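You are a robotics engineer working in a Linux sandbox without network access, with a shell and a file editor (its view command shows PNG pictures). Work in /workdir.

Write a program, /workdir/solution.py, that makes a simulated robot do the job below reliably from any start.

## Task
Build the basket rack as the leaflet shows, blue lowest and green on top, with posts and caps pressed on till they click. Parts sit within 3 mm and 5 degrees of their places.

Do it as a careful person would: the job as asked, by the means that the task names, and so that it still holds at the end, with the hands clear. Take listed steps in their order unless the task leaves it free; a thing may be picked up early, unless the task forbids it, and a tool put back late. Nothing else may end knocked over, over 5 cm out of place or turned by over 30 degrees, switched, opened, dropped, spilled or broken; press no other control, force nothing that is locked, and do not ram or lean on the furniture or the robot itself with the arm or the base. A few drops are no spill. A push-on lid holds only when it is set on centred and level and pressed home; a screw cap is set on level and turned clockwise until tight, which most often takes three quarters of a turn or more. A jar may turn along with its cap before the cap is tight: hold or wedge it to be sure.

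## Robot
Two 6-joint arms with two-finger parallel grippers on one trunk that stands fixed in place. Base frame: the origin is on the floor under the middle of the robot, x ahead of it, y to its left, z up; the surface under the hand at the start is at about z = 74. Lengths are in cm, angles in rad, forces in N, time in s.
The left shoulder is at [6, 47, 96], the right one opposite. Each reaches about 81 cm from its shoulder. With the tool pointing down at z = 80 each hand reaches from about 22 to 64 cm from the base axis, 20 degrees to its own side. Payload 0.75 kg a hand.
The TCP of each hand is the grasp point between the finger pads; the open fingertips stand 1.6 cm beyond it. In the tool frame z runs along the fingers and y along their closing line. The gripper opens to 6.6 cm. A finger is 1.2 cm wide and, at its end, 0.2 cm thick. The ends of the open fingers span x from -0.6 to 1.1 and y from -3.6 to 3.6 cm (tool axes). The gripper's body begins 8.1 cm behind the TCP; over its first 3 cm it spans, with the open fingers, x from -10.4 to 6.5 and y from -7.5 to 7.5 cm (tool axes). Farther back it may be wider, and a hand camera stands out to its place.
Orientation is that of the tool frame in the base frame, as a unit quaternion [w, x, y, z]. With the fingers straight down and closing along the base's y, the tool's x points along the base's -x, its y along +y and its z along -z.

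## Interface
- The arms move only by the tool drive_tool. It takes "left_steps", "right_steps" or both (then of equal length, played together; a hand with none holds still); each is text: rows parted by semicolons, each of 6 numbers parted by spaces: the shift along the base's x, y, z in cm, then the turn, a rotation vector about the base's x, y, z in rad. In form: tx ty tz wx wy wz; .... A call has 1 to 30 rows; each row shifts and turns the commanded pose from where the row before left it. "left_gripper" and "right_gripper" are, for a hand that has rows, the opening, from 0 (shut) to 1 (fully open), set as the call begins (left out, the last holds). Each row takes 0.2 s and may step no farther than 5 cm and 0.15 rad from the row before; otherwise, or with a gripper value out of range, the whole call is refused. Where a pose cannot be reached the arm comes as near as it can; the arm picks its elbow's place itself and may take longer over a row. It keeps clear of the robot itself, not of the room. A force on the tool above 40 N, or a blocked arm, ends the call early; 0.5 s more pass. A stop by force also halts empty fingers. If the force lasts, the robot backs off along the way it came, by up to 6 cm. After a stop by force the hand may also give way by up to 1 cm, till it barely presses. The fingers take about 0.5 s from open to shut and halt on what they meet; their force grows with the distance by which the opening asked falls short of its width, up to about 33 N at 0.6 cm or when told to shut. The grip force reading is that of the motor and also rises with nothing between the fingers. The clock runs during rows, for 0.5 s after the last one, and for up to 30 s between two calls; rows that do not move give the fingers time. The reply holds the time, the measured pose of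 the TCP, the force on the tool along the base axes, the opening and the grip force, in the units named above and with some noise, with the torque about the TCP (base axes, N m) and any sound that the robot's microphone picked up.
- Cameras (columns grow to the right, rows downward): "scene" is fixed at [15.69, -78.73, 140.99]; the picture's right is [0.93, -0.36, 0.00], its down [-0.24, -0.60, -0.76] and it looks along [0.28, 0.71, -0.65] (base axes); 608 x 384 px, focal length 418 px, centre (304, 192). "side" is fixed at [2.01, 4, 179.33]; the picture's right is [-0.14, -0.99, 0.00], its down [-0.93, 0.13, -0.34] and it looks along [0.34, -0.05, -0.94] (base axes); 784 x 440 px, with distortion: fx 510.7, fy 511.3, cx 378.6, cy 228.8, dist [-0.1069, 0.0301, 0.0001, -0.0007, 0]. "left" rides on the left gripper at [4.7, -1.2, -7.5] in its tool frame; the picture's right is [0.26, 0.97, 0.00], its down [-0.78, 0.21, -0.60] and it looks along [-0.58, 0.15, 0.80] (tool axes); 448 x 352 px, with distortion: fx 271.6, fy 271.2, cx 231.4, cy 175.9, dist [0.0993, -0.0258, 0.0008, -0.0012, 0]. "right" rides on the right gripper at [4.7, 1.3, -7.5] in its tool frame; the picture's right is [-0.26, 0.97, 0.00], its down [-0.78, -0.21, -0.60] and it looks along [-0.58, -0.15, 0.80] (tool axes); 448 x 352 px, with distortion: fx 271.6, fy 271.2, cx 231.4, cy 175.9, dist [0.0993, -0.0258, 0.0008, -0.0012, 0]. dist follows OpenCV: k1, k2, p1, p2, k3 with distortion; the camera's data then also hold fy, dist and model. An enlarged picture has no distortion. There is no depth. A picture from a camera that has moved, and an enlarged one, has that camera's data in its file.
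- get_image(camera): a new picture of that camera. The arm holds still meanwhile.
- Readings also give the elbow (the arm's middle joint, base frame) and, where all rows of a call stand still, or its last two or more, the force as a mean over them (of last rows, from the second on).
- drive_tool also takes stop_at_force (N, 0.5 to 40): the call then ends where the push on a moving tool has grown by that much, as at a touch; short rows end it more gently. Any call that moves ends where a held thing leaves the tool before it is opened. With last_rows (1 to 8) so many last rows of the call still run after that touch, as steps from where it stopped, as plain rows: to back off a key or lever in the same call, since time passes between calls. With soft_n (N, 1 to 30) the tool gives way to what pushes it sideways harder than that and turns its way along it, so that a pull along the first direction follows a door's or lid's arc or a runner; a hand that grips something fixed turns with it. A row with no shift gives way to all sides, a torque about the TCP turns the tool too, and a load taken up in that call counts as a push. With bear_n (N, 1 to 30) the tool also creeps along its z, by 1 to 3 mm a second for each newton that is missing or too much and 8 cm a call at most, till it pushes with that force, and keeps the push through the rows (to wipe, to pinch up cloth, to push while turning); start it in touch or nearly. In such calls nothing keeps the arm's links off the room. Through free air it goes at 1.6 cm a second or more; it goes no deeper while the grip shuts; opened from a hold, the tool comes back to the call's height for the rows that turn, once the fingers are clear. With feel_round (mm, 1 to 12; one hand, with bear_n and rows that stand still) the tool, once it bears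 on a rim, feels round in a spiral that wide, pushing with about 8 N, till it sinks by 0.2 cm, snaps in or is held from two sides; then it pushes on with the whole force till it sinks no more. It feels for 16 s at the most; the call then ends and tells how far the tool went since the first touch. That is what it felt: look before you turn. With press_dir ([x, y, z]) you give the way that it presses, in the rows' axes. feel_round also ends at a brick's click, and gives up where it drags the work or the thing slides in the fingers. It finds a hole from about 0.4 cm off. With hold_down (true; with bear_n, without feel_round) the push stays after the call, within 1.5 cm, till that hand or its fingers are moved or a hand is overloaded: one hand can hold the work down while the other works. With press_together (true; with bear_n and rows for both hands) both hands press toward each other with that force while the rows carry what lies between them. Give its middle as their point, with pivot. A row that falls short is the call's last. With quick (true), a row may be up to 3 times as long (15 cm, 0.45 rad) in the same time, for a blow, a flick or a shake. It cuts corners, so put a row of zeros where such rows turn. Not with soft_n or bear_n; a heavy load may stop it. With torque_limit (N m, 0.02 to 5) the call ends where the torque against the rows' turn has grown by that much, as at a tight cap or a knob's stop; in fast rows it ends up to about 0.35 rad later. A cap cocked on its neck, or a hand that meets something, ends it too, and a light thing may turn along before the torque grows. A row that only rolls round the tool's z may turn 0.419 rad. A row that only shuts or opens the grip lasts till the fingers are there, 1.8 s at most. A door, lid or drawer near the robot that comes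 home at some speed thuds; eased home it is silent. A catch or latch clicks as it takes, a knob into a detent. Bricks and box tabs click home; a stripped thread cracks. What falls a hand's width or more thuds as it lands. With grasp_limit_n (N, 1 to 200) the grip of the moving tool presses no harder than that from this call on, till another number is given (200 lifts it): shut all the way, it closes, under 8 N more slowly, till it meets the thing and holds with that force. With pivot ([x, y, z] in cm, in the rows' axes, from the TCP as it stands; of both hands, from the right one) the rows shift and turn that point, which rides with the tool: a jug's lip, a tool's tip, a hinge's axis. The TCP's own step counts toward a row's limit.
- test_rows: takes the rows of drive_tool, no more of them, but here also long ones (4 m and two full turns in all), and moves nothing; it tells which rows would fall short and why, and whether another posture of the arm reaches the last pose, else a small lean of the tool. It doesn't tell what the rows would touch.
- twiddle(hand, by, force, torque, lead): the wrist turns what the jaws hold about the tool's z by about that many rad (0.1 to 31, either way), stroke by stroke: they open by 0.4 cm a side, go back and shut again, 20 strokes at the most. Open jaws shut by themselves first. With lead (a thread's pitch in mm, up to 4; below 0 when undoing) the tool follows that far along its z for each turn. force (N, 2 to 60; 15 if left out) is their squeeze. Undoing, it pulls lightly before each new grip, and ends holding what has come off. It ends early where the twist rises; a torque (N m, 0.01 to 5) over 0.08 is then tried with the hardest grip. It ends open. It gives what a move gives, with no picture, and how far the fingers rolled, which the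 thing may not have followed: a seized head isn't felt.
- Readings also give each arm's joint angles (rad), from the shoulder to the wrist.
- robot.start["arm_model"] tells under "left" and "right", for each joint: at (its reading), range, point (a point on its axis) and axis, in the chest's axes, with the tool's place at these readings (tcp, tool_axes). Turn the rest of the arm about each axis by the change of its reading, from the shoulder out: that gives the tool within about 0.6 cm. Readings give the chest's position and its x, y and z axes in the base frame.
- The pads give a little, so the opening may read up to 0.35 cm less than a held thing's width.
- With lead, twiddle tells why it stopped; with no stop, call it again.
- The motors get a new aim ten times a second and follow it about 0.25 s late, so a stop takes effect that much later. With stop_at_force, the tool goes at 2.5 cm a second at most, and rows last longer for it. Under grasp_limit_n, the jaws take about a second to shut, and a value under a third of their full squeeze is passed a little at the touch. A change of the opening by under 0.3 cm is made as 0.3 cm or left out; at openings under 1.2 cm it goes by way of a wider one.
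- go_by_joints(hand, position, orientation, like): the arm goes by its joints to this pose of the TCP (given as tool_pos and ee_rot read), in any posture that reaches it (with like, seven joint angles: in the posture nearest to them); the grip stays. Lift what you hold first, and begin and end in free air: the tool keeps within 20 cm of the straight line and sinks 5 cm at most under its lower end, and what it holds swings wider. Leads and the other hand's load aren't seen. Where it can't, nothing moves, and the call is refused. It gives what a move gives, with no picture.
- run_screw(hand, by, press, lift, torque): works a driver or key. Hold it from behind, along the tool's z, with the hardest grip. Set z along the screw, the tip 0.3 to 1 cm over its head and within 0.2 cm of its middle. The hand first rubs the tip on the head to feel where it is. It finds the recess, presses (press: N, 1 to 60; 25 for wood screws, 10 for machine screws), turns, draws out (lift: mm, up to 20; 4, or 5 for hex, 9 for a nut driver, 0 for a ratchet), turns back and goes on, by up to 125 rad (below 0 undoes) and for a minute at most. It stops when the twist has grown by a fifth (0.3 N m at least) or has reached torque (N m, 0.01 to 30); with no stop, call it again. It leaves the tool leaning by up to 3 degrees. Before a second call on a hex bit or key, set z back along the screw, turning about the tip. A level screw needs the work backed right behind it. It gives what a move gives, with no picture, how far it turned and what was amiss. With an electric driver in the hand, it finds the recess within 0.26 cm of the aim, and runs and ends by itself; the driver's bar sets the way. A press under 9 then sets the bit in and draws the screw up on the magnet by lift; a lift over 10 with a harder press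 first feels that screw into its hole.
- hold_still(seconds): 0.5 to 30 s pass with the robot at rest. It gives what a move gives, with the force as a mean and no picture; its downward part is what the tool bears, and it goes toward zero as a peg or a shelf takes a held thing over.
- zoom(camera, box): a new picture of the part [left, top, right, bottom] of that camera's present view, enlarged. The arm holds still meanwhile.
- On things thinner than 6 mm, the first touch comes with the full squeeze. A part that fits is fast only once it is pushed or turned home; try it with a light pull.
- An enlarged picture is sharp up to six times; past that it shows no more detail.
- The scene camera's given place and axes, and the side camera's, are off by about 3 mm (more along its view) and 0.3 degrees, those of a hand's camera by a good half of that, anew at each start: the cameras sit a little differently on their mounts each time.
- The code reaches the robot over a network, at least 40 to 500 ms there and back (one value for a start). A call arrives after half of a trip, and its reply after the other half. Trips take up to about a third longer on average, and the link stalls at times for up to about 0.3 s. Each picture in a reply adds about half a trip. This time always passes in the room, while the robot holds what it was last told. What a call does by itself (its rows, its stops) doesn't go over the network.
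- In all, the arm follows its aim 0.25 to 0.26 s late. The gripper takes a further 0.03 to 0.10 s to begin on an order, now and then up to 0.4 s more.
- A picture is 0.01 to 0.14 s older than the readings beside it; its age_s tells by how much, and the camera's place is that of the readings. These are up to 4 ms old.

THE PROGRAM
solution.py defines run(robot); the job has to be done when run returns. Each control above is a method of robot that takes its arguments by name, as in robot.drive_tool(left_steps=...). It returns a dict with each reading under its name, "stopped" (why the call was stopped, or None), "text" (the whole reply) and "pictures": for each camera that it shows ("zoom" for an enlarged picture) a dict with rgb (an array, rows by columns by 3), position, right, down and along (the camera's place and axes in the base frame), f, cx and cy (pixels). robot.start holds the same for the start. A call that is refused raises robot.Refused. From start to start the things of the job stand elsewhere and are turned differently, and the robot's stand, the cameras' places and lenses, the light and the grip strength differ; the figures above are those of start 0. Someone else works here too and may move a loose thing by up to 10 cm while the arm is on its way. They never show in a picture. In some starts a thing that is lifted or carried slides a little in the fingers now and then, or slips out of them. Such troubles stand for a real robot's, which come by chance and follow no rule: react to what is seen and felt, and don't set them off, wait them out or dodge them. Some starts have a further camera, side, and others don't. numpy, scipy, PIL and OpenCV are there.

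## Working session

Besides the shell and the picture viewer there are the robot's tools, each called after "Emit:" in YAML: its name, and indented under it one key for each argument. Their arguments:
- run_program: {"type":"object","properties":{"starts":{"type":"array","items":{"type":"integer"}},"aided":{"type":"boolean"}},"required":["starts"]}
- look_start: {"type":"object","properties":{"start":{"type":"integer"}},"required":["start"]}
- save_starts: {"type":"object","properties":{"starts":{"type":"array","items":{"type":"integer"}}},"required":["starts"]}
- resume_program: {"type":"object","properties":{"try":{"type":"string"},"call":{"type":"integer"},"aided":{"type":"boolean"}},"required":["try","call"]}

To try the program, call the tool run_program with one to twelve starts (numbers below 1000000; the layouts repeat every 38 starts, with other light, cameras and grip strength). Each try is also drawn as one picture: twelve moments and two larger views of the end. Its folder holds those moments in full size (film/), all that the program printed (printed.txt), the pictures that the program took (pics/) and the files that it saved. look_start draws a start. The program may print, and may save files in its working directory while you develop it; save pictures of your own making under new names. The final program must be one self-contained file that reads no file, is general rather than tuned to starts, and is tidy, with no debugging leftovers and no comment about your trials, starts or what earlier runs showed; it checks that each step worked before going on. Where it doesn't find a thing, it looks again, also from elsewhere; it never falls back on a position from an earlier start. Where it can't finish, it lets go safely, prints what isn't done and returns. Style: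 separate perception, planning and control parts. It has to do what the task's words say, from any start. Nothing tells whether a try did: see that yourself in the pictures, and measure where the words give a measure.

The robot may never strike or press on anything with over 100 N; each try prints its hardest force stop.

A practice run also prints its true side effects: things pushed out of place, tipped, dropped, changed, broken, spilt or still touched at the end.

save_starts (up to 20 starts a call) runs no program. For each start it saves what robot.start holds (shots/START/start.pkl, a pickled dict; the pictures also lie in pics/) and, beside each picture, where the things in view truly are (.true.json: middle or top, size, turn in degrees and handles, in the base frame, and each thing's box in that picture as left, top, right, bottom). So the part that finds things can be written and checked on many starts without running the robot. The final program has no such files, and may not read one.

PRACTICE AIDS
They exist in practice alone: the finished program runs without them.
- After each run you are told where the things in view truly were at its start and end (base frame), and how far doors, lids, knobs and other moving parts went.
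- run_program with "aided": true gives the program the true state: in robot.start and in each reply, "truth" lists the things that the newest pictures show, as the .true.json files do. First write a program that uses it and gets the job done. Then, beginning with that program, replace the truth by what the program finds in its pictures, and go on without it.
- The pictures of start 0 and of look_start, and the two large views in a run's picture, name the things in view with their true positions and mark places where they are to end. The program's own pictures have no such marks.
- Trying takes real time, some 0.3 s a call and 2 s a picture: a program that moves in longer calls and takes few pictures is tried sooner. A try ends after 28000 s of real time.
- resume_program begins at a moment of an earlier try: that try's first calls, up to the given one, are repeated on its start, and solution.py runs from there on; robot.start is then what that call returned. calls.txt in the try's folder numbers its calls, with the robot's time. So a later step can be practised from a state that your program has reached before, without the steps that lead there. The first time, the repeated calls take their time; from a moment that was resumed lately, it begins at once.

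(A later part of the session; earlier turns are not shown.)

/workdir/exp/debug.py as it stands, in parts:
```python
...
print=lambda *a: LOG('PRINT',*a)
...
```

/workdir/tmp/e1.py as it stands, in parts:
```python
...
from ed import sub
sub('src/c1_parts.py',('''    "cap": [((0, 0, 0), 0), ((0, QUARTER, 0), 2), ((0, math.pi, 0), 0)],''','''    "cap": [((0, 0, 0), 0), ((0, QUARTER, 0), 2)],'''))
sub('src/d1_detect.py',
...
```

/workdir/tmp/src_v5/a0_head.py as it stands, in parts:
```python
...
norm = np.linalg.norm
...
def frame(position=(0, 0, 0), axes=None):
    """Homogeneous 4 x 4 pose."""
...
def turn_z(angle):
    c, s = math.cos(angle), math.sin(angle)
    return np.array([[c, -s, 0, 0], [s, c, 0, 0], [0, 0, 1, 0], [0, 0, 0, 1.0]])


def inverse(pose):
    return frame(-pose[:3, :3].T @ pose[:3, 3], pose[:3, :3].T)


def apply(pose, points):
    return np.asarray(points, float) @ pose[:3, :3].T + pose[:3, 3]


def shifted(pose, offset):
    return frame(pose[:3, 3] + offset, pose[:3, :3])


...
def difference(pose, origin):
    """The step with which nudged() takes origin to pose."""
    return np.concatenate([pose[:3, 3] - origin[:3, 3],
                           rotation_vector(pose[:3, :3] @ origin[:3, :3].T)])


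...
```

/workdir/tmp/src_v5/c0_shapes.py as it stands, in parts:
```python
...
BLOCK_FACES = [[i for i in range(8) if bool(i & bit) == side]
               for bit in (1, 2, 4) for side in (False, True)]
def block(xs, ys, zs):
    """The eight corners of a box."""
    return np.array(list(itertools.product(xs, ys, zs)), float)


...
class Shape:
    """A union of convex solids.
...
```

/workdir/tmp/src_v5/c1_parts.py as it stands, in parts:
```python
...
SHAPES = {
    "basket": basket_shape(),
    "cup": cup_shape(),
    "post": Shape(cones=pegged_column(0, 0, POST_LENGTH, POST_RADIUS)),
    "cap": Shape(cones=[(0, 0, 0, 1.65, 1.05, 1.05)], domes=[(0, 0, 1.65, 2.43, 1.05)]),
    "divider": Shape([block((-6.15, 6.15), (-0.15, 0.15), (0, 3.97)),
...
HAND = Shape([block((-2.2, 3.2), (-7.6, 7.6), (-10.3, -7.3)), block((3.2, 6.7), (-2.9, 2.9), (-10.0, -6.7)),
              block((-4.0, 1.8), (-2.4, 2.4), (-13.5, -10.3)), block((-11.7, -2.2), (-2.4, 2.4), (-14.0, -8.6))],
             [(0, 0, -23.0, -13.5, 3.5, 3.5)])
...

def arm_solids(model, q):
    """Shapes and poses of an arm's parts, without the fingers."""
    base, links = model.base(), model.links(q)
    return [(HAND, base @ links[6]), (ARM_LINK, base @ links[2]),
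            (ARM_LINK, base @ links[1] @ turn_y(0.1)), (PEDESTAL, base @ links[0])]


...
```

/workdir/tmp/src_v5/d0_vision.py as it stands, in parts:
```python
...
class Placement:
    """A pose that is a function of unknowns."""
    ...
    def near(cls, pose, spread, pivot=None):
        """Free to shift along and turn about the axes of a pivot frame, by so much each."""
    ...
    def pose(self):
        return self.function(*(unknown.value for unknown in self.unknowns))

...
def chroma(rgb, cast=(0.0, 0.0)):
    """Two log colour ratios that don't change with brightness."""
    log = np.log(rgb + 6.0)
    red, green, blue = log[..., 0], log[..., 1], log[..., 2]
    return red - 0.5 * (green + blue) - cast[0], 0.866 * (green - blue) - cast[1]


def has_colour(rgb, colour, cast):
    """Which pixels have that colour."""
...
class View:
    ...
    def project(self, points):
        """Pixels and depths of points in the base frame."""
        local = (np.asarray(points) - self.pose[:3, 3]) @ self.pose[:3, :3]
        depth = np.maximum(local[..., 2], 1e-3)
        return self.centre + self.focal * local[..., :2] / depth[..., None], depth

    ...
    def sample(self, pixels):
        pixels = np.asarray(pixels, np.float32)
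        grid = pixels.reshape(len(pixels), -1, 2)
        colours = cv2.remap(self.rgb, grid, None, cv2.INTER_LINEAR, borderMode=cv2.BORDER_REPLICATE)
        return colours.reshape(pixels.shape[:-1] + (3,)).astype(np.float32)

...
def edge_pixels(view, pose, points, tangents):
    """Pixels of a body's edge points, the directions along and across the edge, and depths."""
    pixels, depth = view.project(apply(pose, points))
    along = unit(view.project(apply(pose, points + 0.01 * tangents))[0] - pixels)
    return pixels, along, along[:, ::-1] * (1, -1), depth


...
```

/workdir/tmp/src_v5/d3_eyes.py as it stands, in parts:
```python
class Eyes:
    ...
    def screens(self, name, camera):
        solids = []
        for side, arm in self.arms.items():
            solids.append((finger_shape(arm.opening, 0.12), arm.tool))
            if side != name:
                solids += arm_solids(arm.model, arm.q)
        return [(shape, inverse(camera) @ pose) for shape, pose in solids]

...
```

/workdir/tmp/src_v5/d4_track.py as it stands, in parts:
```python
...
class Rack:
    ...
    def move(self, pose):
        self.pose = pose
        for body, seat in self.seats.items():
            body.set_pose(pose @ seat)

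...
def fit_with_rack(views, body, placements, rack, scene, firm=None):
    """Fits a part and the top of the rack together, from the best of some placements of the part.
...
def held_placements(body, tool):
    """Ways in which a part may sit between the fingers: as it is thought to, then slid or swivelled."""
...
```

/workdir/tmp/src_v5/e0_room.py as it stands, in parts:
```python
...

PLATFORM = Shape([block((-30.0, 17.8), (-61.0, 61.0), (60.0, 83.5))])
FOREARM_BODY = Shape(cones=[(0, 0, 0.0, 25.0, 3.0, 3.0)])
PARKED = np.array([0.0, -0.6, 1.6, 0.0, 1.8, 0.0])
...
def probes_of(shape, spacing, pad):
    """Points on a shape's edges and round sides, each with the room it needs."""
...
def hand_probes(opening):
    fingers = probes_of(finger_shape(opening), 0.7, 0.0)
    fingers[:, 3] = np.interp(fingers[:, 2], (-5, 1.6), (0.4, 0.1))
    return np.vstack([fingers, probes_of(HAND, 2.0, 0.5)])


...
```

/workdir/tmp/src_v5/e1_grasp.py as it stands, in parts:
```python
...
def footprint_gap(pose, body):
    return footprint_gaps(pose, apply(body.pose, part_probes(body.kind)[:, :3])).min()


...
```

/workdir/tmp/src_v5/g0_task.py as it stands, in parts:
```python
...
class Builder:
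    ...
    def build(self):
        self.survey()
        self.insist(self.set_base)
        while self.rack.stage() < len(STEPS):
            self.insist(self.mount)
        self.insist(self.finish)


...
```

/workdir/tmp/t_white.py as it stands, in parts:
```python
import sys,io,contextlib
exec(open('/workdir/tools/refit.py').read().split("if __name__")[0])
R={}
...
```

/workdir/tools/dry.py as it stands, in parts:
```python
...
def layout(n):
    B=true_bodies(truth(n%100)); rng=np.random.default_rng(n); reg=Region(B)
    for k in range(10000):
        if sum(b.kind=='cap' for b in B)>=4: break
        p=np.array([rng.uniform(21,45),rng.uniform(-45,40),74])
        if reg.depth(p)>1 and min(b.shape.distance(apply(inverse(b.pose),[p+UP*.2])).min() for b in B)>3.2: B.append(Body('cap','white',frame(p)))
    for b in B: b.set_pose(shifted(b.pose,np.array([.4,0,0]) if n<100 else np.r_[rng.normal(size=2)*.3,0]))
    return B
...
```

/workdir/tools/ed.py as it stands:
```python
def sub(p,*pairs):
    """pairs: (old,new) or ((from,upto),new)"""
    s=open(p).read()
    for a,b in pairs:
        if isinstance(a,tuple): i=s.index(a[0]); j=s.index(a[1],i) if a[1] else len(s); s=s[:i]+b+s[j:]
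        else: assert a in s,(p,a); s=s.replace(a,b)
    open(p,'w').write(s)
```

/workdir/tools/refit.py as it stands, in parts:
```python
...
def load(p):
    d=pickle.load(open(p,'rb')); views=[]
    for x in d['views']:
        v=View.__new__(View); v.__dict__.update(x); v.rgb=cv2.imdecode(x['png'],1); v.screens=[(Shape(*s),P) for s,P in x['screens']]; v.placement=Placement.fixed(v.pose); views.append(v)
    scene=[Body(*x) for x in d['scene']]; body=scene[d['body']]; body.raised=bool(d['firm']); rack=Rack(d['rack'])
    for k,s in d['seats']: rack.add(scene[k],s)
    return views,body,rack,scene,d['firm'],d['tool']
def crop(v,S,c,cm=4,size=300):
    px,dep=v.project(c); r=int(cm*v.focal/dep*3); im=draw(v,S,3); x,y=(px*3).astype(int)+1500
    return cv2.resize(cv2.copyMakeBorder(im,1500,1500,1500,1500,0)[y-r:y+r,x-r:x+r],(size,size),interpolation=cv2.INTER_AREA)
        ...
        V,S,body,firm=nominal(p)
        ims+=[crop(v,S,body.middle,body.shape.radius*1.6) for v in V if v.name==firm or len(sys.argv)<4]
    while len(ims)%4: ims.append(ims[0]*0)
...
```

View /workdir/tmp/a.png

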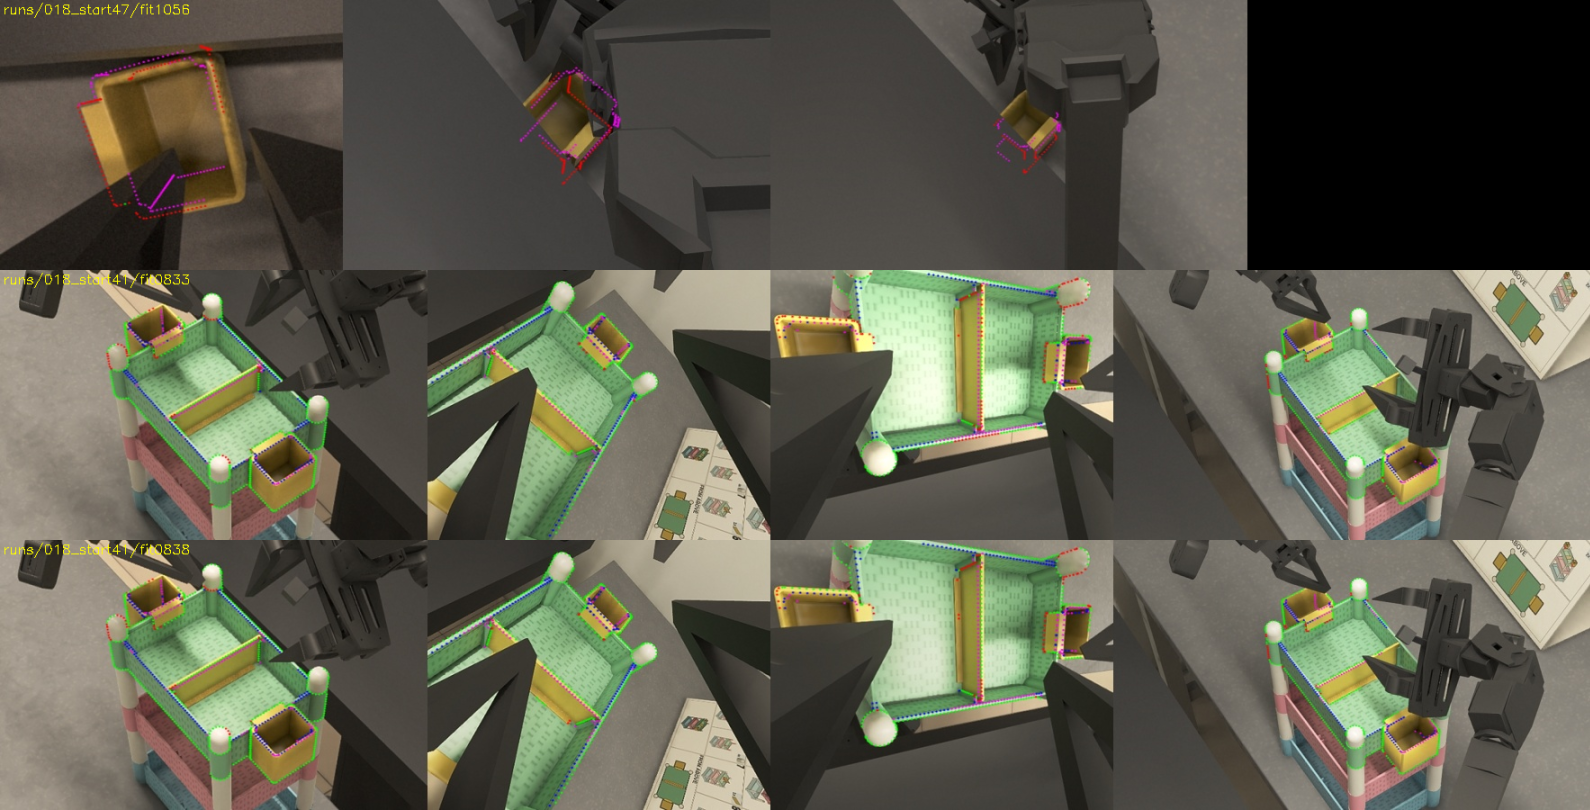

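```bash
cd /workdir && sed -i 's/size=300/size=380/; s/body.shape.radius\*1.6/body.shape.radius*(1.6 if body.shape.radius<5 else 1.15)/' tools/refit.py && python tools/refit.py runs/018_start41/fit0833.pkl runs/018_start41/fit0926.pkl; cat src/d0_vision.py
```

```text
runs/018_start41/fit0833.pkl divider scene:0.86/36 right:0.95/44 left:0.51/39 side:0.98/44 [  2.3  -0.2  -2.  -27.8  -3.9   1.3]
runs/018_start41/fit0926.pkl divider scene:0.98/65 right:0.96/76 left:0.97/90 side:0.98/52 [ 0.5 -0.9  0.   4.8 -2.6  0.8]


# =============================================================================
# Perception: pictures, edges and pose fitting
# =============================================================================

# Hue of each colour as an angle in the plane of log colour ratios, and its least saturation.
HUES = {"pink": (-0.35, 0.14), "yellow": (0.87, 0.42), "green": (2.45, 0.13), "blue": (-2.85, 0.17)}
GREYS = {"white": (0.17, 60), "grey": (0.21, 42)}      # greatest saturation and least brightness
EDGE_SPACING = 5.0      # px between the points at which an edge is measured


class Unknown:
    """Numbers to be fitted, with a Gaussian belief about them."""

    def __init__(self, spread):
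        self.value = np.zeros(len(spread))
        self.expected = self.value.copy()
        self.information = np.diag(1 / np.square(np.asarray(spread, float)))
        self.covariance = np.diag(np.square(spread))


class Placement:
    """A pose that is a function of unknowns."""

    def __init__(self, function, *unknowns):
        self.function, self.unknowns = function, unknowns

    @classmethod
    def fixed(cls, pose):
        return cls(lambda: pose)

    @classmethod
    def near(cls, pose, spread, pivot=None):
        """Free to shift along and turn about the axes of a pivot frame, by so much each."""
        pivot = frame(pose[:3, 3]) if pivot is None else pivot
        rest, free = inverse(pivot) @ pose, np.flatnonzero(spread)

        def function(values):
            step = np.zeros(6)
            step[free] = values
            return pivot @ frame(step[:3], rotation(step[3:])) @ rest
        return cls(function, Unknown(np.asarray(spread, float)[free]))

    def then(self, other):
        """The placement of something that is placed in this one's frame."""
        count = len(self.unknowns)
        return Placement(lambda *v: self.function(*v[:count]) @ other.function(*v[count:]),
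                         *self.unknowns, *other.unknowns)

    def pose(self):
        return self.function(*(unknown.value for unknown in self.unknowns))

    def motions(self):
        """For each unknown, the twists about the base's origin that its numbers cause."""
        values = [unknown.value for unknown in self.unknowns]
        back, result = inverse(self.function(*values)), []
        for k, value in enumerate(values):
            change = np.array([self.function(*values[:k], value + step, *values[k + 1:]) @ back
                               for step in 1e-6 * np.eye(len(value))]) * 1e6
            result.append((self.unknowns[k], change[:, (0, 1, 2, 2, 0, 1), (3, 3, 3, 1, 2, 0)].T))
        return result

    def uncertainty(self):
        """Standard deviations of the position and of the orientation, each along its worst axis."""
        to_origin = np.eye(6)
        to_origin[:3, 3:] = np.cross(np.eye(3), self.pose()[:3, 3]).T
        covariance = sum((to_origin @ twists @ unknown.covariance @ twists.T @ to_origin.T
                          for unknown, twists in self.motions()), np.zeros((6, 6)))
        return tuple(math.sqrt(np.linalg.eigvalsh(covariance[k:k + 3, k:k + 3])[-1]) for k in (0, 3))


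class Body:
    """A thing with a shape, a colour and a pose in the base frame."""

    def __init__(self, kind, colour, pose):
        self.kind, self.colour, self.shape = kind, colour, SHAPES[kind]
        self.raised = False     # off the table, white can be darker than what is behind it
        self.set_pose(pose)

    def set_pose(self, pose):
        self.pose, self.placement = pose, Placement.fixed(pose)

    @property
    def middle(self):
        return apply(self.pose, self.shape.middle)


def chroma(rgb, cast=(0.0, 0.0)):
    """Two log colour ratios that don't change with brightness."""
    log = np.log(rgb + 6.0)
    red, green, blue = log[..., 0], log[..., 1], log[..., 2]
    return red - 0.5 * (green + blue) - cast[0], 0.866 * (green - blue) - cast[1]


def has_colour(rgb, colour, cast):
    """Which pixels have that colour."""
    a, b = chroma(rgb, cast)
    if colour in GREYS:
        saturation, brightness = GREYS[colour]
        return (a * a + b * b < saturation ** 2) & (rgb[..., 1] > brightness)
    hue, saturation = HUES[colour]
    along, across = a * math.cos(hue) + b * math.sin(hue), b * math.cos(hue) - a * math.sin(hue)
    width = 0.2 if colour == "yellow" else 0.48
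    return (along > saturation) & (np.abs(across) < width * along) & (rgb.sum(-1) > 100)


def camera_pose(picture):
    axes = np.column_stack([picture["right"], picture["down"], picture["along"]])
    return frame(picture["position"], orthonormal(axes))


class View:
    """An undistorted picture with its camera's placement and what blocks its sight."""

    def __init__(self, picture, placement=None, cast=None):
        self.rgb = np.ascontiguousarray(picture["rgb"], np.uint8)
        self.focal, self.centre = float(picture["f"]), np.array([picture["cx"], picture["cy"]]) - 0.5
        self.size = np.array(self.rgb.shape[1::-1])
        self.placement = placement or Placement.fixed(camera_pose(picture))
        self.pose = self.placement.pose()
        self.cast = table_level(self)[1] if cast is None else cast
        self.name = None
        self.screens = []       # (shape, pose in the camera's frame)

    def frozen(self):
        """The same view with its camera held where it has been fitted."""
        view = copy.copy(self)
        view.placement = Placement.fixed(self.pose)
        return view

    def project(self, points):
        """Pixels and depths of points in the base frame."""
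        local = (np.asarray(points) - self.pose[:3, 3]) @ self.pose[:3, :3]
        depth = np.maximum(local[..., 2], 1e-3)
        return self.centre + self.focal * local[..., :2] / depth[..., None], depth

    def rays(self, pixels):
        """Directions in the base frame, of unit depth, through pixels."""
        flat = (np.asarray(pixels) - self.centre) / self.focal
        return flat @ self.pose[:3, :2].T + self.pose[:3, 2]

    def on_level(self, pixels, height):
        rays = self.rays(pixels)
        return self.pose[:3, 3] + rays * ((height - self.pose[2, 3]) / np.minimum(rays[..., 2:], -1e-3))

    def contains(self, pixels, margin=0):
        return np.all((pixels >= margin) & (pixels <= self.size - 1 - margin), axis=-1)

    def may_show(self, body):
        local = apply(inverse(self.pose), body.middle)
        low, high = -self.centre / self.focal, (self.size - self.centre) / self.focal
        outside = np.r_[(low * local[2] - local[:2]) / np.hypot(low, 1),
                        (local[:2] - high * local[2]) / np.hypot(high, 1)]
        return outside.max() < body.shape.radius

    def sample(self, pixels):
        pixels = np.asarray(pixels, np.float32)
        grid = pixels.reshape(len(pixels), -1, 2)
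        colours = cv2.remap(self.rgb, grid, None, cv2.INTER_LINEAR, borderMode=cv2.BORDER_REPLICATE)
        return colours.reshape(pixels.shape[:-1] + (3,)).astype(np.float32)

    def trace(self, pixels, bodies):
        """What the model shows at pixels: index of the body (-1 none, -2 screen), depth, normal."""
        rays, eye = self.rays(pixels), self.pose[:3, 3]
        directions = unit(rays)
        owner, depth = np.full(len(rays), -1), np.full(len(rays), 1e4)
        normal = np.zeros((len(rays), 3))
        solids = [(k, body.shape, body.pose) for k, body in enumerate(bodies)]
        solids += [(-2, shape, self.pose @ pose) for shape, pose in self.screens]
        for k, shape, pose in solids:
            toward, axes = apply(pose, shape.middle) - eye, pose[:3, :3]
            close = np.flatnonzero(toward @ toward - (directions @ toward) ** 2 < shape.radius ** 2)
            if len(close):
                reach, facing = shape.cast((eye - pose[:3, 3]) @ axes, rays[close] @ axes)
                won = reach < depth[close]
                close = close[won]
                owner[close], depth[close], normal[close] = k, reach[won], facing[won] @ axes.T
        return owner, depth, normal


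class Sighting:
    """The edges of one body that should show in one view, and where they were found."""

    def __init__(self, view, body, points, tangents, outline):
        self.view, self.body = view, body
        self.points, self.tangents, self.outline = points, tangents, outline
        self.across = self.targets = self.found = None

    def search(self, reach):
        """Looks for each edge up to so many pixels to either side of where it is expected."""
        view, colour = self.view, self.body.colour
        pixels, along, self.across, _ = edge_pixels(view, self.body.pose, self.points, self.tangents)
        steps = np.arange(-reach - 3, reach + 4)
        line = pixels[:, None] + steps[:, None] * self.across[:, None]
        profile = view.sample(line[:, None] + np.array([-1.3, 0, 1.3])[:, None, None]
                              * along[:, None, None]).mean(1)
        contrast = norm(profile[:, 2:] - profile[:, :-2], axis=-1)
        before, strength, after = contrast[:, 1:-3], contrast[:, 2:-2], contrast[:, 3:-1]
        shaded = colour == "white" and self.body.raised
        own = has_colour(profile, "grey" if shaded else colour, view.cast)
        inside, outside = own[:, :-6], own[:, 6:]
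        if colour == "white":
            lighter = np.log((profile[:, :-6] + 1) / (profile[:, 6:] + 1))
            border = inside & (~outside | (norm(lighter, axis=-1) > 0.11 if shaded else lighter.mean(-1) > 0.18))
        else:
            border = (inside | own[:, 1:-5]) & ~outside
        valid = np.where(self.outline[:, None], border, inside & outside & (reach <= 3))
        valid &= (strength >= before) & (strength > after) & (strength > 9)
        valid &= view.contains(line[:, 3:-3], 3)
        score = valid * np.sqrt(strength) * np.exp(-0.5 * (steps[3:-3] / reach) ** 2)
        pick = np.arange(len(pixels)), score.argmax(1)
        curve = np.maximum(2 * strength[pick] - before[pick] - after[pick], 1e-3)
        offset = pick[1] - reach + 0.5 * (after[pick] - before[pick]) / curve
        self.found = valid[pick]
        self.targets = pixels + np.where(self.found, offset, 0)[:, None] * self.across

    def errors(self):
        pixels, _ = self.view.project(apply(self.body.pose, self.points))
        return ((self.targets - pixels) * self.across).sum(1)

    def equations(self, tolerance):
        """Robust normal equations for a twist of the body against the camera."""
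        view = self.view
        points = apply(self.body.pose, self.points)
        pixels, depth = view.project(points)
        errors = ((self.targets - pixels) * self.across).sum(1)
        local = np.column_stack([self.across * view.focal,
                                 -(self.across * (pixels - view.centre)).sum(1)]) / depth[:, None]
        slope = local @ view.pose[:3, :3].T
        rows = np.hstack([slope, np.cross(points, slope)])
        noise = 0.8 ** 2 + (0.025 * view.focal / depth) ** 2
        weight = self.found * np.where(self.outline, 1.0, 0.4) / noise
        weight = weight / (1 + (errors / tolerance) ** 2) ** 2
        return rows.T @ (rows * weight[:, None]), rows.T @ (weight * errors)

    def matched(self, tolerance=1.5):
        """For each point of the outline, whether the picture has its edge there."""
        return (self.found & (np.abs(self.errors()) < tolerance))[self.outline]


def edge_pixels(view, pose, points, tangents):
    """Pixels of a body's edge points, the directions along and across the edge, and depths."""
    pixels, depth = view.project(apply(pose, points))
    along = unit(view.project(apply(pose, points + 0.01 * tangents))[0] - pixels)
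    return pixels, along, along[:, ::-1] * (1, -1), depth


def expected_edges(view, subjects, scene):
    """Sightings of the subjects' edges that nothing in the scene hides from the view."""
    scene = [body for body in dict.fromkeys([*subjects, *scene]) if view.may_show(body)]
    candidates, probes = [], []
    for k, body in enumerate(scene):
        if body not in subjects:
            continue
        eye = apply(inverse(body.pose), view.pose[:3, 3])
        spacing = EDGE_SPACING * max(norm(eye - body.shape.middle), 6.0) / view.focal
        points, tangents = body.shape.contour(eye, max(spacing, 0.012 * body.shape.radius))
        pixels, _, across, depth = edge_pixels(view, body.pose, points, tangents)
        keep = view.contains(pixels, 4) & (depth > 1.5)
        if keep.any():
            candidates.append((k, body, points[keep], tangents[keep], depth[keep]))
            probes += [pixels[keep] + side * across[keep] for side in (-0.3, 0.3, -3.0, 3.0)]
    if not candidates:
        return []
    traced, start, sightings = view.trace(np.vstack(probes), scene), 0, []
    for k, body, points, tangents, depth in candidates:
        owner, reach, normal = (item[start:start + 4 * len(points)].reshape(4, len(points), *item.shape[1:])
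                                for item in traced)
        start += 4 * len(points)
        slack = 0.05 + 1.5 * np.sqrt(0.6 * depth / view.focal)
        visible = (((owner[:2] == k) & (np.abs(reach[:2] - depth) < slack)).any(0)
                   & (reach[:2] > depth - slack).all(0)
                   & ~((owner != k) & (reach < depth - slack)).any(0))
        alike = np.array([other.colour == body.colour for other in scene] + [False, False])[owner]
        outline = (alike[0] & ~alike[1] & ~alike[3]) | (alike[1] & ~alike[0] & ~alike[2])
        crease = alike.all(0) & ((normal[0] * normal[1]).sum(1) < 0.6)
        keep = visible & (outline | crease)
        if keep.sum() >= 4:
            tangents = np.where(alike[0, :, None], tangents, -tangents)
            sightings.append(Sighting(view, body, points[keep], tangents[keep], outline[keep]))
    return sightings


def observe(views, subjects, scene, reach):
    sightings = [s for view in views for s in expected_edges(view, subjects, scene)]
    for sighting in sightings:
        sighting.search(reach)
    return sightings


def solve(sightings, tolerances):
    """Fits the unknowns in the placements of the sightings' views and bodies to the found edges."""
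    items = list(dict.fromkeys(item for s in sightings for item in (s.view, s.body)))
    unknowns = list(dict.fromkeys(u for item in items for u in item.placement.unknowns))
    if not unknowns:
        return
    ends = np.cumsum([0] + [len(unknown.value) for unknown in unknowns])
    slots = {u: np.arange(start, end) for u, start, end in zip(unknowns, ends, ends[1:])}
    motions = {item: np.zeros((6, ends[-1])) for item in items}
    for item in items:
        item.pose = item.placement.pose()
        for unknown, twists in item.placement.motions():
            motions[item][:, slots[unknown]] += twists
    for tolerance in tolerances:
        matrix, vector = np.zeros((ends[-1], ends[-1])), np.zeros(ends[-1])
        for unknown, slot in slots.items():
            matrix[np.ix_(slot, slot)] = unknown.information
            vector[slot] = unknown.information @ (unknown.expected - unknown.value)
        for sighting in sightings:
            motion = motions[sighting.body] - motions[sighting.view]
            used = np.flatnonzero(motion.any(0))
            square, pull = sighting.equations(tolerance)
            matrix[np.ix_(used, used)] += motion[:, used].T @ square @ motion[:, used]
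            vector[used] += motion[:, used].T @ pull
        covariance = np.linalg.inv(matrix)
        step = covariance @ vector
        for unknown, slot in slots.items():
            unknown.value = unknown.value + step[slot]
            unknown.covariance = covariance[np.ix_(slot, slot)]
        for item in items:
            item.pose = item.placement.pose()


def adjust(views, subjects, scene=(), reaches=(10, 5, 3, 2)):
    """Finds the subjects' edges and fits to them, again and again with a shrinking reach."""
    for item in (*views, *subjects):
        item.pose = item.placement.pose()
    for reach in reaches:
        sightings = observe(views, subjects, scene, reach)
        solve(sightings, (1.2 * reach, 0.7 * reach, 0.5 * reach))
    return sightings


def support(sightings, body):
    """The share of a body's expected outline that the pictures bear out, and its point count."""
    matches = [s.matched() for s in sightings if s.body is body]
    count = sum(len(match) for match in matches)
    return sum(match.sum() for match in matches) / max(count, 1), count


def table_level(view):
    """Brightness of the bare table in a view, with its colour cast."""
    rgb = view.rgb[::6, ::6].astype(np.float32)
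    rows, columns = np.mgrid[:view.size[1]:6, :view.size[0]:6]
    spots = view.on_level(np.stack([columns, rows], -1), TABLE)
    a, b = chroma(rgb)
    bare = (np.hypot(a, b) < 0.2) & (rgb[..., 1] > 55)
    on_top = bare & inside_work_area(spots)
    bare = on_top if on_top.sum() > 50 else bare
    if not bare.any():
        return 100.0, (0.0, 0.0)
    return np.median(rgb[bare].mean(1)), (np.median(a[bare]), np.median(b[bare]))


def colour_masks(view):
    """For each of the parts' colours, the pixels that have it."""
    rgb = cv2.GaussianBlur(view.rgb, (3, 3), 0.7).astype(np.float32)
    masks = {colour: has_colour(rgb, colour, view.cast) for colour in (*HUES, "white")}
    masks["white"] &= rgb.mean(-1) > 1.33 * table_level(view)[0]
    return masks


def best_aim(view, bodies, span):
    """The turn of the camera, up to span about each axis, that lays the bodies on their colours."""
    screens, view.screens = view.screens, []
    grid = np.mgrid[-40:view.size[0] + 40:6, -40:view.size[1] + 40:6].reshape(2, -1).T
    owner = view.trace(grid, bodies)[0]
    view.screens = screens
    masks = colour_masks(view)
    dark = view.rgb.max(-1) < 60
    votes = np.array([cv2.GaussianBlur(np.where(mask, 1, np.where(dark, 0.1, -0.6)).astype(np.float32),
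                                       (0, 0), 2) for mask in masks.values()])
    votes[:, (0, -1)] = votes[:, :, (0, -1)] = 0.1
    layer = np.array([list(masks).index(bodies[k].colour) for k in owner[owner >= 0]], int)
    weight = 1 / np.sqrt(np.bincount(layer, minlength=1)[layer] + 10.0)
    rays = view.rays(grid[owner >= 0]) @ view.pose[:3, :3]
    best = np.zeros(3)
    for size, count in ((span, 11), (span / 5, 7)):
        steps = np.linspace(-size, size, count)
        turns = best + np.array(list(itertools.product(steps, steps, steps[1::2])))
        turned = rays @ np.array([rotation(turn) for turn in turns])
        pixels = np.clip(view.centre + view.focal * turned[..., :2] / turned[..., 2:] + 0.5,
                         0, view.size - 1).astype(int)
        best = turns[np.argmax(votes[layer, pixels[..., 1], pixels[..., 0]] @ weight
                               - norm(turns, axis=1))]
    return view.pose[:3, :3] @ best
```

View /workdir/tmp/a.png

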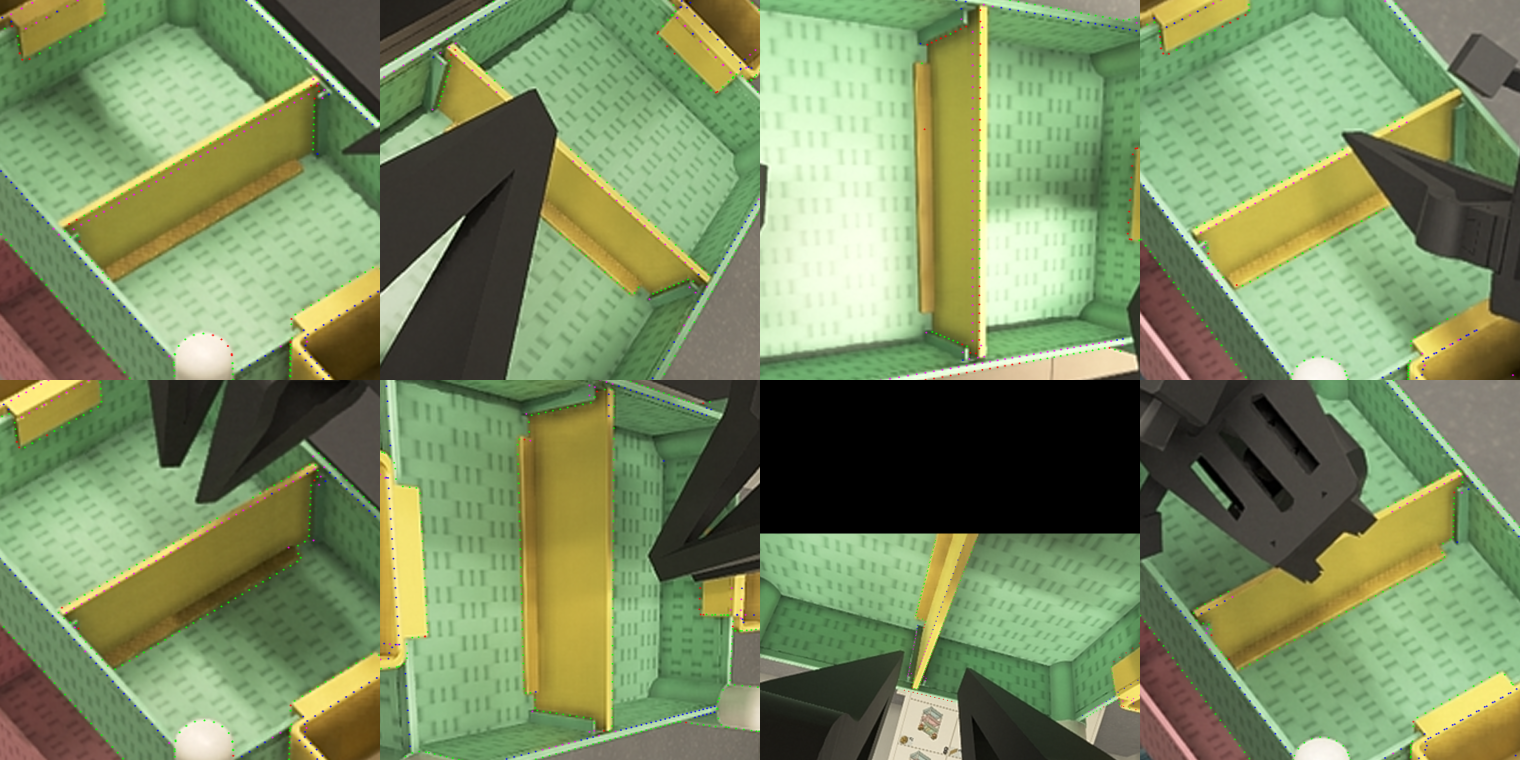

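```bash
cd /workdir && cat > tmp/h2.py <<'E'
__name__='x'
exec(open('/workdir/tools/refit.py').read())
views,body,rack,scene,firm,tool=load('runs/018_start41/fit0833.pkl')
for v in views:
    px,_=v.project(apply(body.pose,[[2,0,3.97]]));_,al,ac,_=edge_pixels(v,body.pose,np.array([[2,0,3.97]]),np.array([[1,0,0.]]))
    line=px+np.arange(-6,7)[:,None]*ac; c=v.sample(line[:,None])[:,0]; a,b=chroma(c,v.cast)
    print(v.name,v.cast,' '.join('%d,%d,%d:%.2f/%.2f%s'%(*x,np.arctan2(q,p),np.hypot(p,q),'*' if h else '') for x,p,q,h in zip(c,a,b,has_colour(c,'yellow',v.cast))))
E
python tmp/h2.py
```

```text
scene [0.107 0.08 ] 132,170,119:2.26/0.28 129,164,112:2.15/0.28 131,157,99:1.77/0.31 178,186,110:1.29/0.37 236,226,131:1.08/0.42 252,233,128:1.02/0.49* 241,221,117:1.01/0.53* 188,173,75:1.02/0.71* 151,141,50:1.04/0.87* 151,144,56:1.06/0.78* 150,144,57:1.07/0.76 150,144,56:1.07/0.78 150,143,56:1.06/0.78*
right [0.099 0.085] 171,155,60:1.00/0.82* 168,152,56:1.00/0.86* 172,156,58:1.00/0.85* 235,217,115:1.00/0.53* 232,213,108:1.00/0.57* 226,213,110:1.03/0.54* 217,215,126:1.14/0.40 176,193,126:1.51/0.27 161,193,140:2.15/0.22 157,195,146:2.39/0.23 152,191,142:2.40/0.24 162,201,152:2.43/0.23 163,201,153:2.44/0.22
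left [0.089 0.08 ] 173,224,163:2.35/0.26 176,226,165:2.34/0.26 175,225,164:2.34/0.26 174,217,153:2.13/0.25 187,216,143:1.68/0.27 238,249,158:1.29/0.31 254,255,149:1.15/0.41 255,255,142:1.13/0.46 248,248,137:1.13/0.46 183,176,70:1.05/0.78* 168,162,61:1.06/0.82* 171,166,66:1.06/0.77* 170,165,65:1.06/0.78*
side [0.073 0.064] 73,70,62:0.99/0.04 74,71,64:0.97/0.02 74,73,64:1.57/0.04 76,73,65:1.02/0.03 75,73,62:1.18/0.07 72,70,55:1.11/0.14 70,73,53:1.39/0.19 83,95,67:1.74/0.22 125,152,117:2.29/0.20 146,185,141:2.38/0.24 155,201,152:2.41/0.25 166,213,163:2.43/0.25 169,217,167:2.45/0.24
```

```bash
cd /workdir; cat > tmp/h3.py <<'E'
__name__='x'
exec(open('/workdir/tools/refit.py').read())
old=has_colour
def new(rgb,colour,cast):
    if colour!='yellow': return old(rgb,colour,cast)
    a,b=chroma(rgb,cast); hue=0.95
    along,across=a*math.cos(hue)+b*math.sin(hue),b*math.cos(hue)-a*math.sin(hue)
    return (along>np.where(rgb.max(-1)>240,0.7,1)*0.42)&(np.abs(across)<0.28*along)&(rgb.sum(-1)>100)
R=collections.defaultdict(list)
for p in sorted(glob.glob('runs/01[78]_*/fit*.pkl')):
    d=pickle.load(open(p,'rb')); k=d['scene'][d['body']][0]
    if k not in('divider','cup'): continue
    out=[]
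    for has_colour in (old,new):
        views,body,rack,scene,firm,tool=load(p); seat=inverse(rack.pose)@body.pose
        pl=held_placements(body,tool)[:1] if firm else [Placement.near(body.pose,[.3]*3+[.03]*3,frame(body.middle))]
        s=fit_with_rack(views,body,pl,rack,scene,firm); M=frame(body.shape.middle)
        e=difference(body.pose@M,rack.pose@seat@M); out+=[s[0],norm(e[:3])*10]
    R[k,bool(firm)].append(out)
    if abs(out[0]-out[2])>.08 or not firm and max(out[1],out[3])>1.5: print(p,k,firm,np.round(out,2))
for k,v in R.items(): print(k,len(v),np.mean(v,0),np.min(v,0)[::2])
E
timeout 570 python tmp/h3.py
```

```text
runs/017_start14/fit0928.pkl divider None [0.85 1.58 0.96 0.73]
runs/017_start15/fit0987.pkl cup None [0.83 3.57 0.81 2.9 ]
runs/017_start16/fit0929.pkl divider None [0.82 1.2  0.94 0.47]
runs/017_start17/fit0814.pkl cup None [0.93 1.51 0.94 1.51]
runs/017_start17/fit0886.pkl divider None [0.83 1.31 0.97 0.96]
runs/017_start17/fit0890.pkl cup None [1.   1.66 1.   1.66]
runs/017_start19/fit0710.pkl cup None [0.85 1.21 0.94 1.27]
runs/017_start19/fit0775.pkl divider None [0.88 1.86 0.9  1.32]
runs/017_start19/fit0779.pkl cup None [0.96 1.54 0.97 1.57]
runs/017_start3/fit0700.pkl divider None [0.76 1.75 0.9  0.74]
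runs/017_start3/fit0761.pkl cup None [0.78 0.62 0.88 0.62]
runs/017_start3/fit0826.pkl divider None [0.91 0.26 0.99 0.35]
runs/017_start40/fit0968.pkl divider None [0.95 2.43 0.95 2.59]
runs/017_start43/fit0924.pkl divider None [0.77 1.73 0.95 0.35]
runs/018_start41/fit0707.pkl divider None [0.8  0.8  0.97 1.08]
runs/018_start41/fit0828.pkl divider None [0.76 2.5  0.92 1.86]
runs/018_start41/fit0833.pkl divider None [0.83 3.13 0.87 1.13]
runs/018_start41/fit0838.pkl divider None [0.85 2.42 0.93 1.22]
runs/018_start44/fit0940.pkl divider None [0.83 0.85 0.94 1.52]
runs/018_start47/fit1144.pkl divider None [0.88 0.77 0.96 1.19]
runs/018_start47/fit1147.pkl cup None [0.98 1.67 0.98 1.66]
('divider', True) 18 [0.898 1.189 0.9   1.191] [0.824 0.833]
('divider', False) 34 [0.883 1.172 0.934 0.978] [0.714 0.725]
('cup', True) 62 [0.856 0.698 0.866 0.698] [0.718 0.729]
('cup', False) 57 [0.92  0.846 0.928 0.827] [0.745 0.722]
```

```bash
cd /workdir && cat > tmp/e3.py <<'E'
import sys; sys.path.insert(0,'tools')
from ed import sub
sub('src/d0_vision.py',
('''# Hue of each colour as an angle in the plane of log colour ratios, and its least saturation.
HUES = {"pink": (-0.35, 0.14), "yellow": (0.87, 0.42), "green": (2.45, 0.13), "blue": (-2.85, 0.17)}
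''','''# Hue of each colour as an angle in the plane of log colour ratios, its spread and its least saturation.
HUES = {"pink": (-0.35, 0.48, 0.14), "yellow": (0.95, 0.28, 0.42),
        "green": (2.45, 0.48, 0.13), "blue": (-2.85, 0.48, 0.17)}
'''),
('''    hue, saturation = HUES[colour]
''','''    hue, spread, saturation = HUES[colour]
    if colour == "yellow":      # it pales where it is overexposed
        saturation = saturation * np.where(rgb[..., 0] > 240, 0.7, 1)
'''),
('''    width = 0.2 if colour == "yellow" else 0.48
''',''),
('< width * along','< spread * along'))
sub('src/d3_eyes.py',('''        solids = []
''','''        solids = [(PLATFORM, np.eye(4))]
'''))
sub('src/e0_room.py',('''PLATFORM = Shape([block((-30.0, 17.8), (-61.0, 61.0), (60.0, 83.5))])
''',''),
('''    return np.vstack([fingers, probes_of(HAND, 2.0, 0.5)])
''','''    faces = HAND.blocks[:, BLOCK_FACES]
    middles = faces.mean(2, keepdims=True)
    inner = np.concatenate([middles, (faces + middles) / 2], axis=2).reshape(-1, 3)
    return np.vstack([fingers, probes_of(HAND, 2.0, 0.5), np.column_stack([inner, np.full(len(inner), 0.5)])])
'''))
sub('src/c1_parts.py',('''

def arm_solids''','''PLATFORM = Shape([block((-30.0, 17.8), (-61.0, 61.0), (60.0, 83.5))])     # on which the arms stand


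def arm_solids'''))
E
python tmp/e3.py; sed -n 84,96p src/c1_parts.py
cat > tools/drymove.py <<'E'
# dry runs in which the rack is moved by up to 10 cm at an early step
import sys; A=sys.argv[1:]; __name__='x'
exec(open('/workdir/tools/dry.py').read())
class Moved(Dry):
    def mount(s):
        if len(s.rack.seats)==s.when and not s.did:
            s.did=True
            for k in range(500):
                a=s.rng.uniform(0,6.28); P=shifted(s.rack.pose,s.rng.uniform(5 if k<400 else 0,10)*np.array([np.cos(a),np.sin(a),0]))@turn_z(s.rng.uniform(-.3,.3))
                if min(footprint_gap(P,b) for b in s.loose)>0.8 and apply(P,SHAPES['basket'].corners)[:,0].min()>19: break
            s.rack.move(P); s.log.append('MOVED@%d(%.0f,%.0f)'%(s.when,*P[:2,3]))
        super().mount()
for n in map(int,A):
    d=Moved(pickle.load(open(f'/workdir/shots/{n%100}/start.pkl','rb')),layout(n)); d.rng=np.random.default_rng(n); d.when=d.rng.choice([1,1,1,3,5,8,12]); d.did=False; t0=time.time()
    try: d.build(); r='ok'
    except Exception as e: r='FAIL %r'%e+(traceback.format_exc() if not isinstance(e,Setback) else '')
    print(n,r,'%.0fs'%(time.time()-t0),'; '.join(x for x in d.log if 'MOVED' in x or 'NO' in x or '+' in x or 'site' in x)[:260],flush=True)
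E
(timeout 560 python tools/drymove.py 0 1 2 3 4 5 6 7 8 9 > tmp/d1.txt & timeout 560 python tools/drymove.py 10 11 12 13 14 15 16 17 18 19 > tmp/d2.txt; wait; cat tmp/d1.txt tmp/d2.txt | cut -c1-420)
```

```text
              block((-4.0, 1.8), (-2.4, 2.4), (-13.5, -10.3)), block((-11.7, -2.2), (-2.4, 2.4), (-14.0, -8.6))],
             [(0, 0, -23.0, -13.5, 3.5, 3.5)])
ARM_LINK = Shape(cones=[(0, 0, -3.0, 33.0, 4.2, 4.2)])
PEDESTAL = Shape(cones=[(0, 0, -14.0, -4.0, 10.5, 10.5), (0, 0, -4.0, 4.0, 7.0, 7.0)])
PLATFORM = Shape([block((-30.0, 17.8), (-61.0, 61.0), (60.0, 83.5))])     # on which the arms stand


def arm_solids(model, q):
    """Shapes and poses of an arm's parts, without the fingers."""
    base, links = model.base(), model.links(q)
    return [(HAND, base @ links[6]), (ARM_LINK, base @ links[2]),
            (ARM_LINK, base @ links[1] @ turn_y(0.1)), (PEDESTAL, base @ links[0])]

0 ok 14s site(36,3); MOVED@8(44,5)
1 ok 23s site(38,0); MOVED@3(35,7); post(25,20) l 7.7(4.3+0.0); post(24,27) l 5.5(2.6+0.1)
2 ok 16s site(34,-6); MOVED@8(32,3)
3 FAIL Setback('no grasp on the divider is in reach') 303s site(36,2); MOVED@8(37,10); 6G divider(48,-42)>NO; 6G divider(48,-48)>NO; 6G divider(40,-24)>NO; 6G divider(48,-46)>NO; 6G divider(40,-24)>NO
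4 ok 16s site(34,2); MOVED@8(44,-0)
5 ok 16s site(34,0); MOVED@5(37,-7); post(33,-22) r 6.8(3.9+0.0); post(68,22) l 5.4(2.7+0.1); post(60,-23) r 3.8(1.3+0.2)
6 ok 14s site(36,-2); MOVED@3(44,-2); divider(67,-8) r 9.3(1.5+0.3)
7 ok 18s site(36,0); divider(23,-10) r 4.1(4.1+0.0); MOVED@12(43,-5)
8 ok 27s site(38,2); MOVED@8(34,5)
9 ok 51s site(38,2); MOVED@1(47,1); post(53,20) l 4.2(1.4+0.0); post(23,-8) r 5.6(2.8+0.0); post(24,31) l 5.2(2.3+0.0)
10 FAIL Setback('no grasp on the divider is in reach') 354s site(36,-2); MOVED@8(38,7); post(65,-19) r 5.6(2.7+0.0); 6G divider(34,-26)>NO; 6G divider(52,-22)>NO; 6G divider(48,-48)>NO; 6G divider(42,-26)>NO; 6G divider(48,-48)>NO
```

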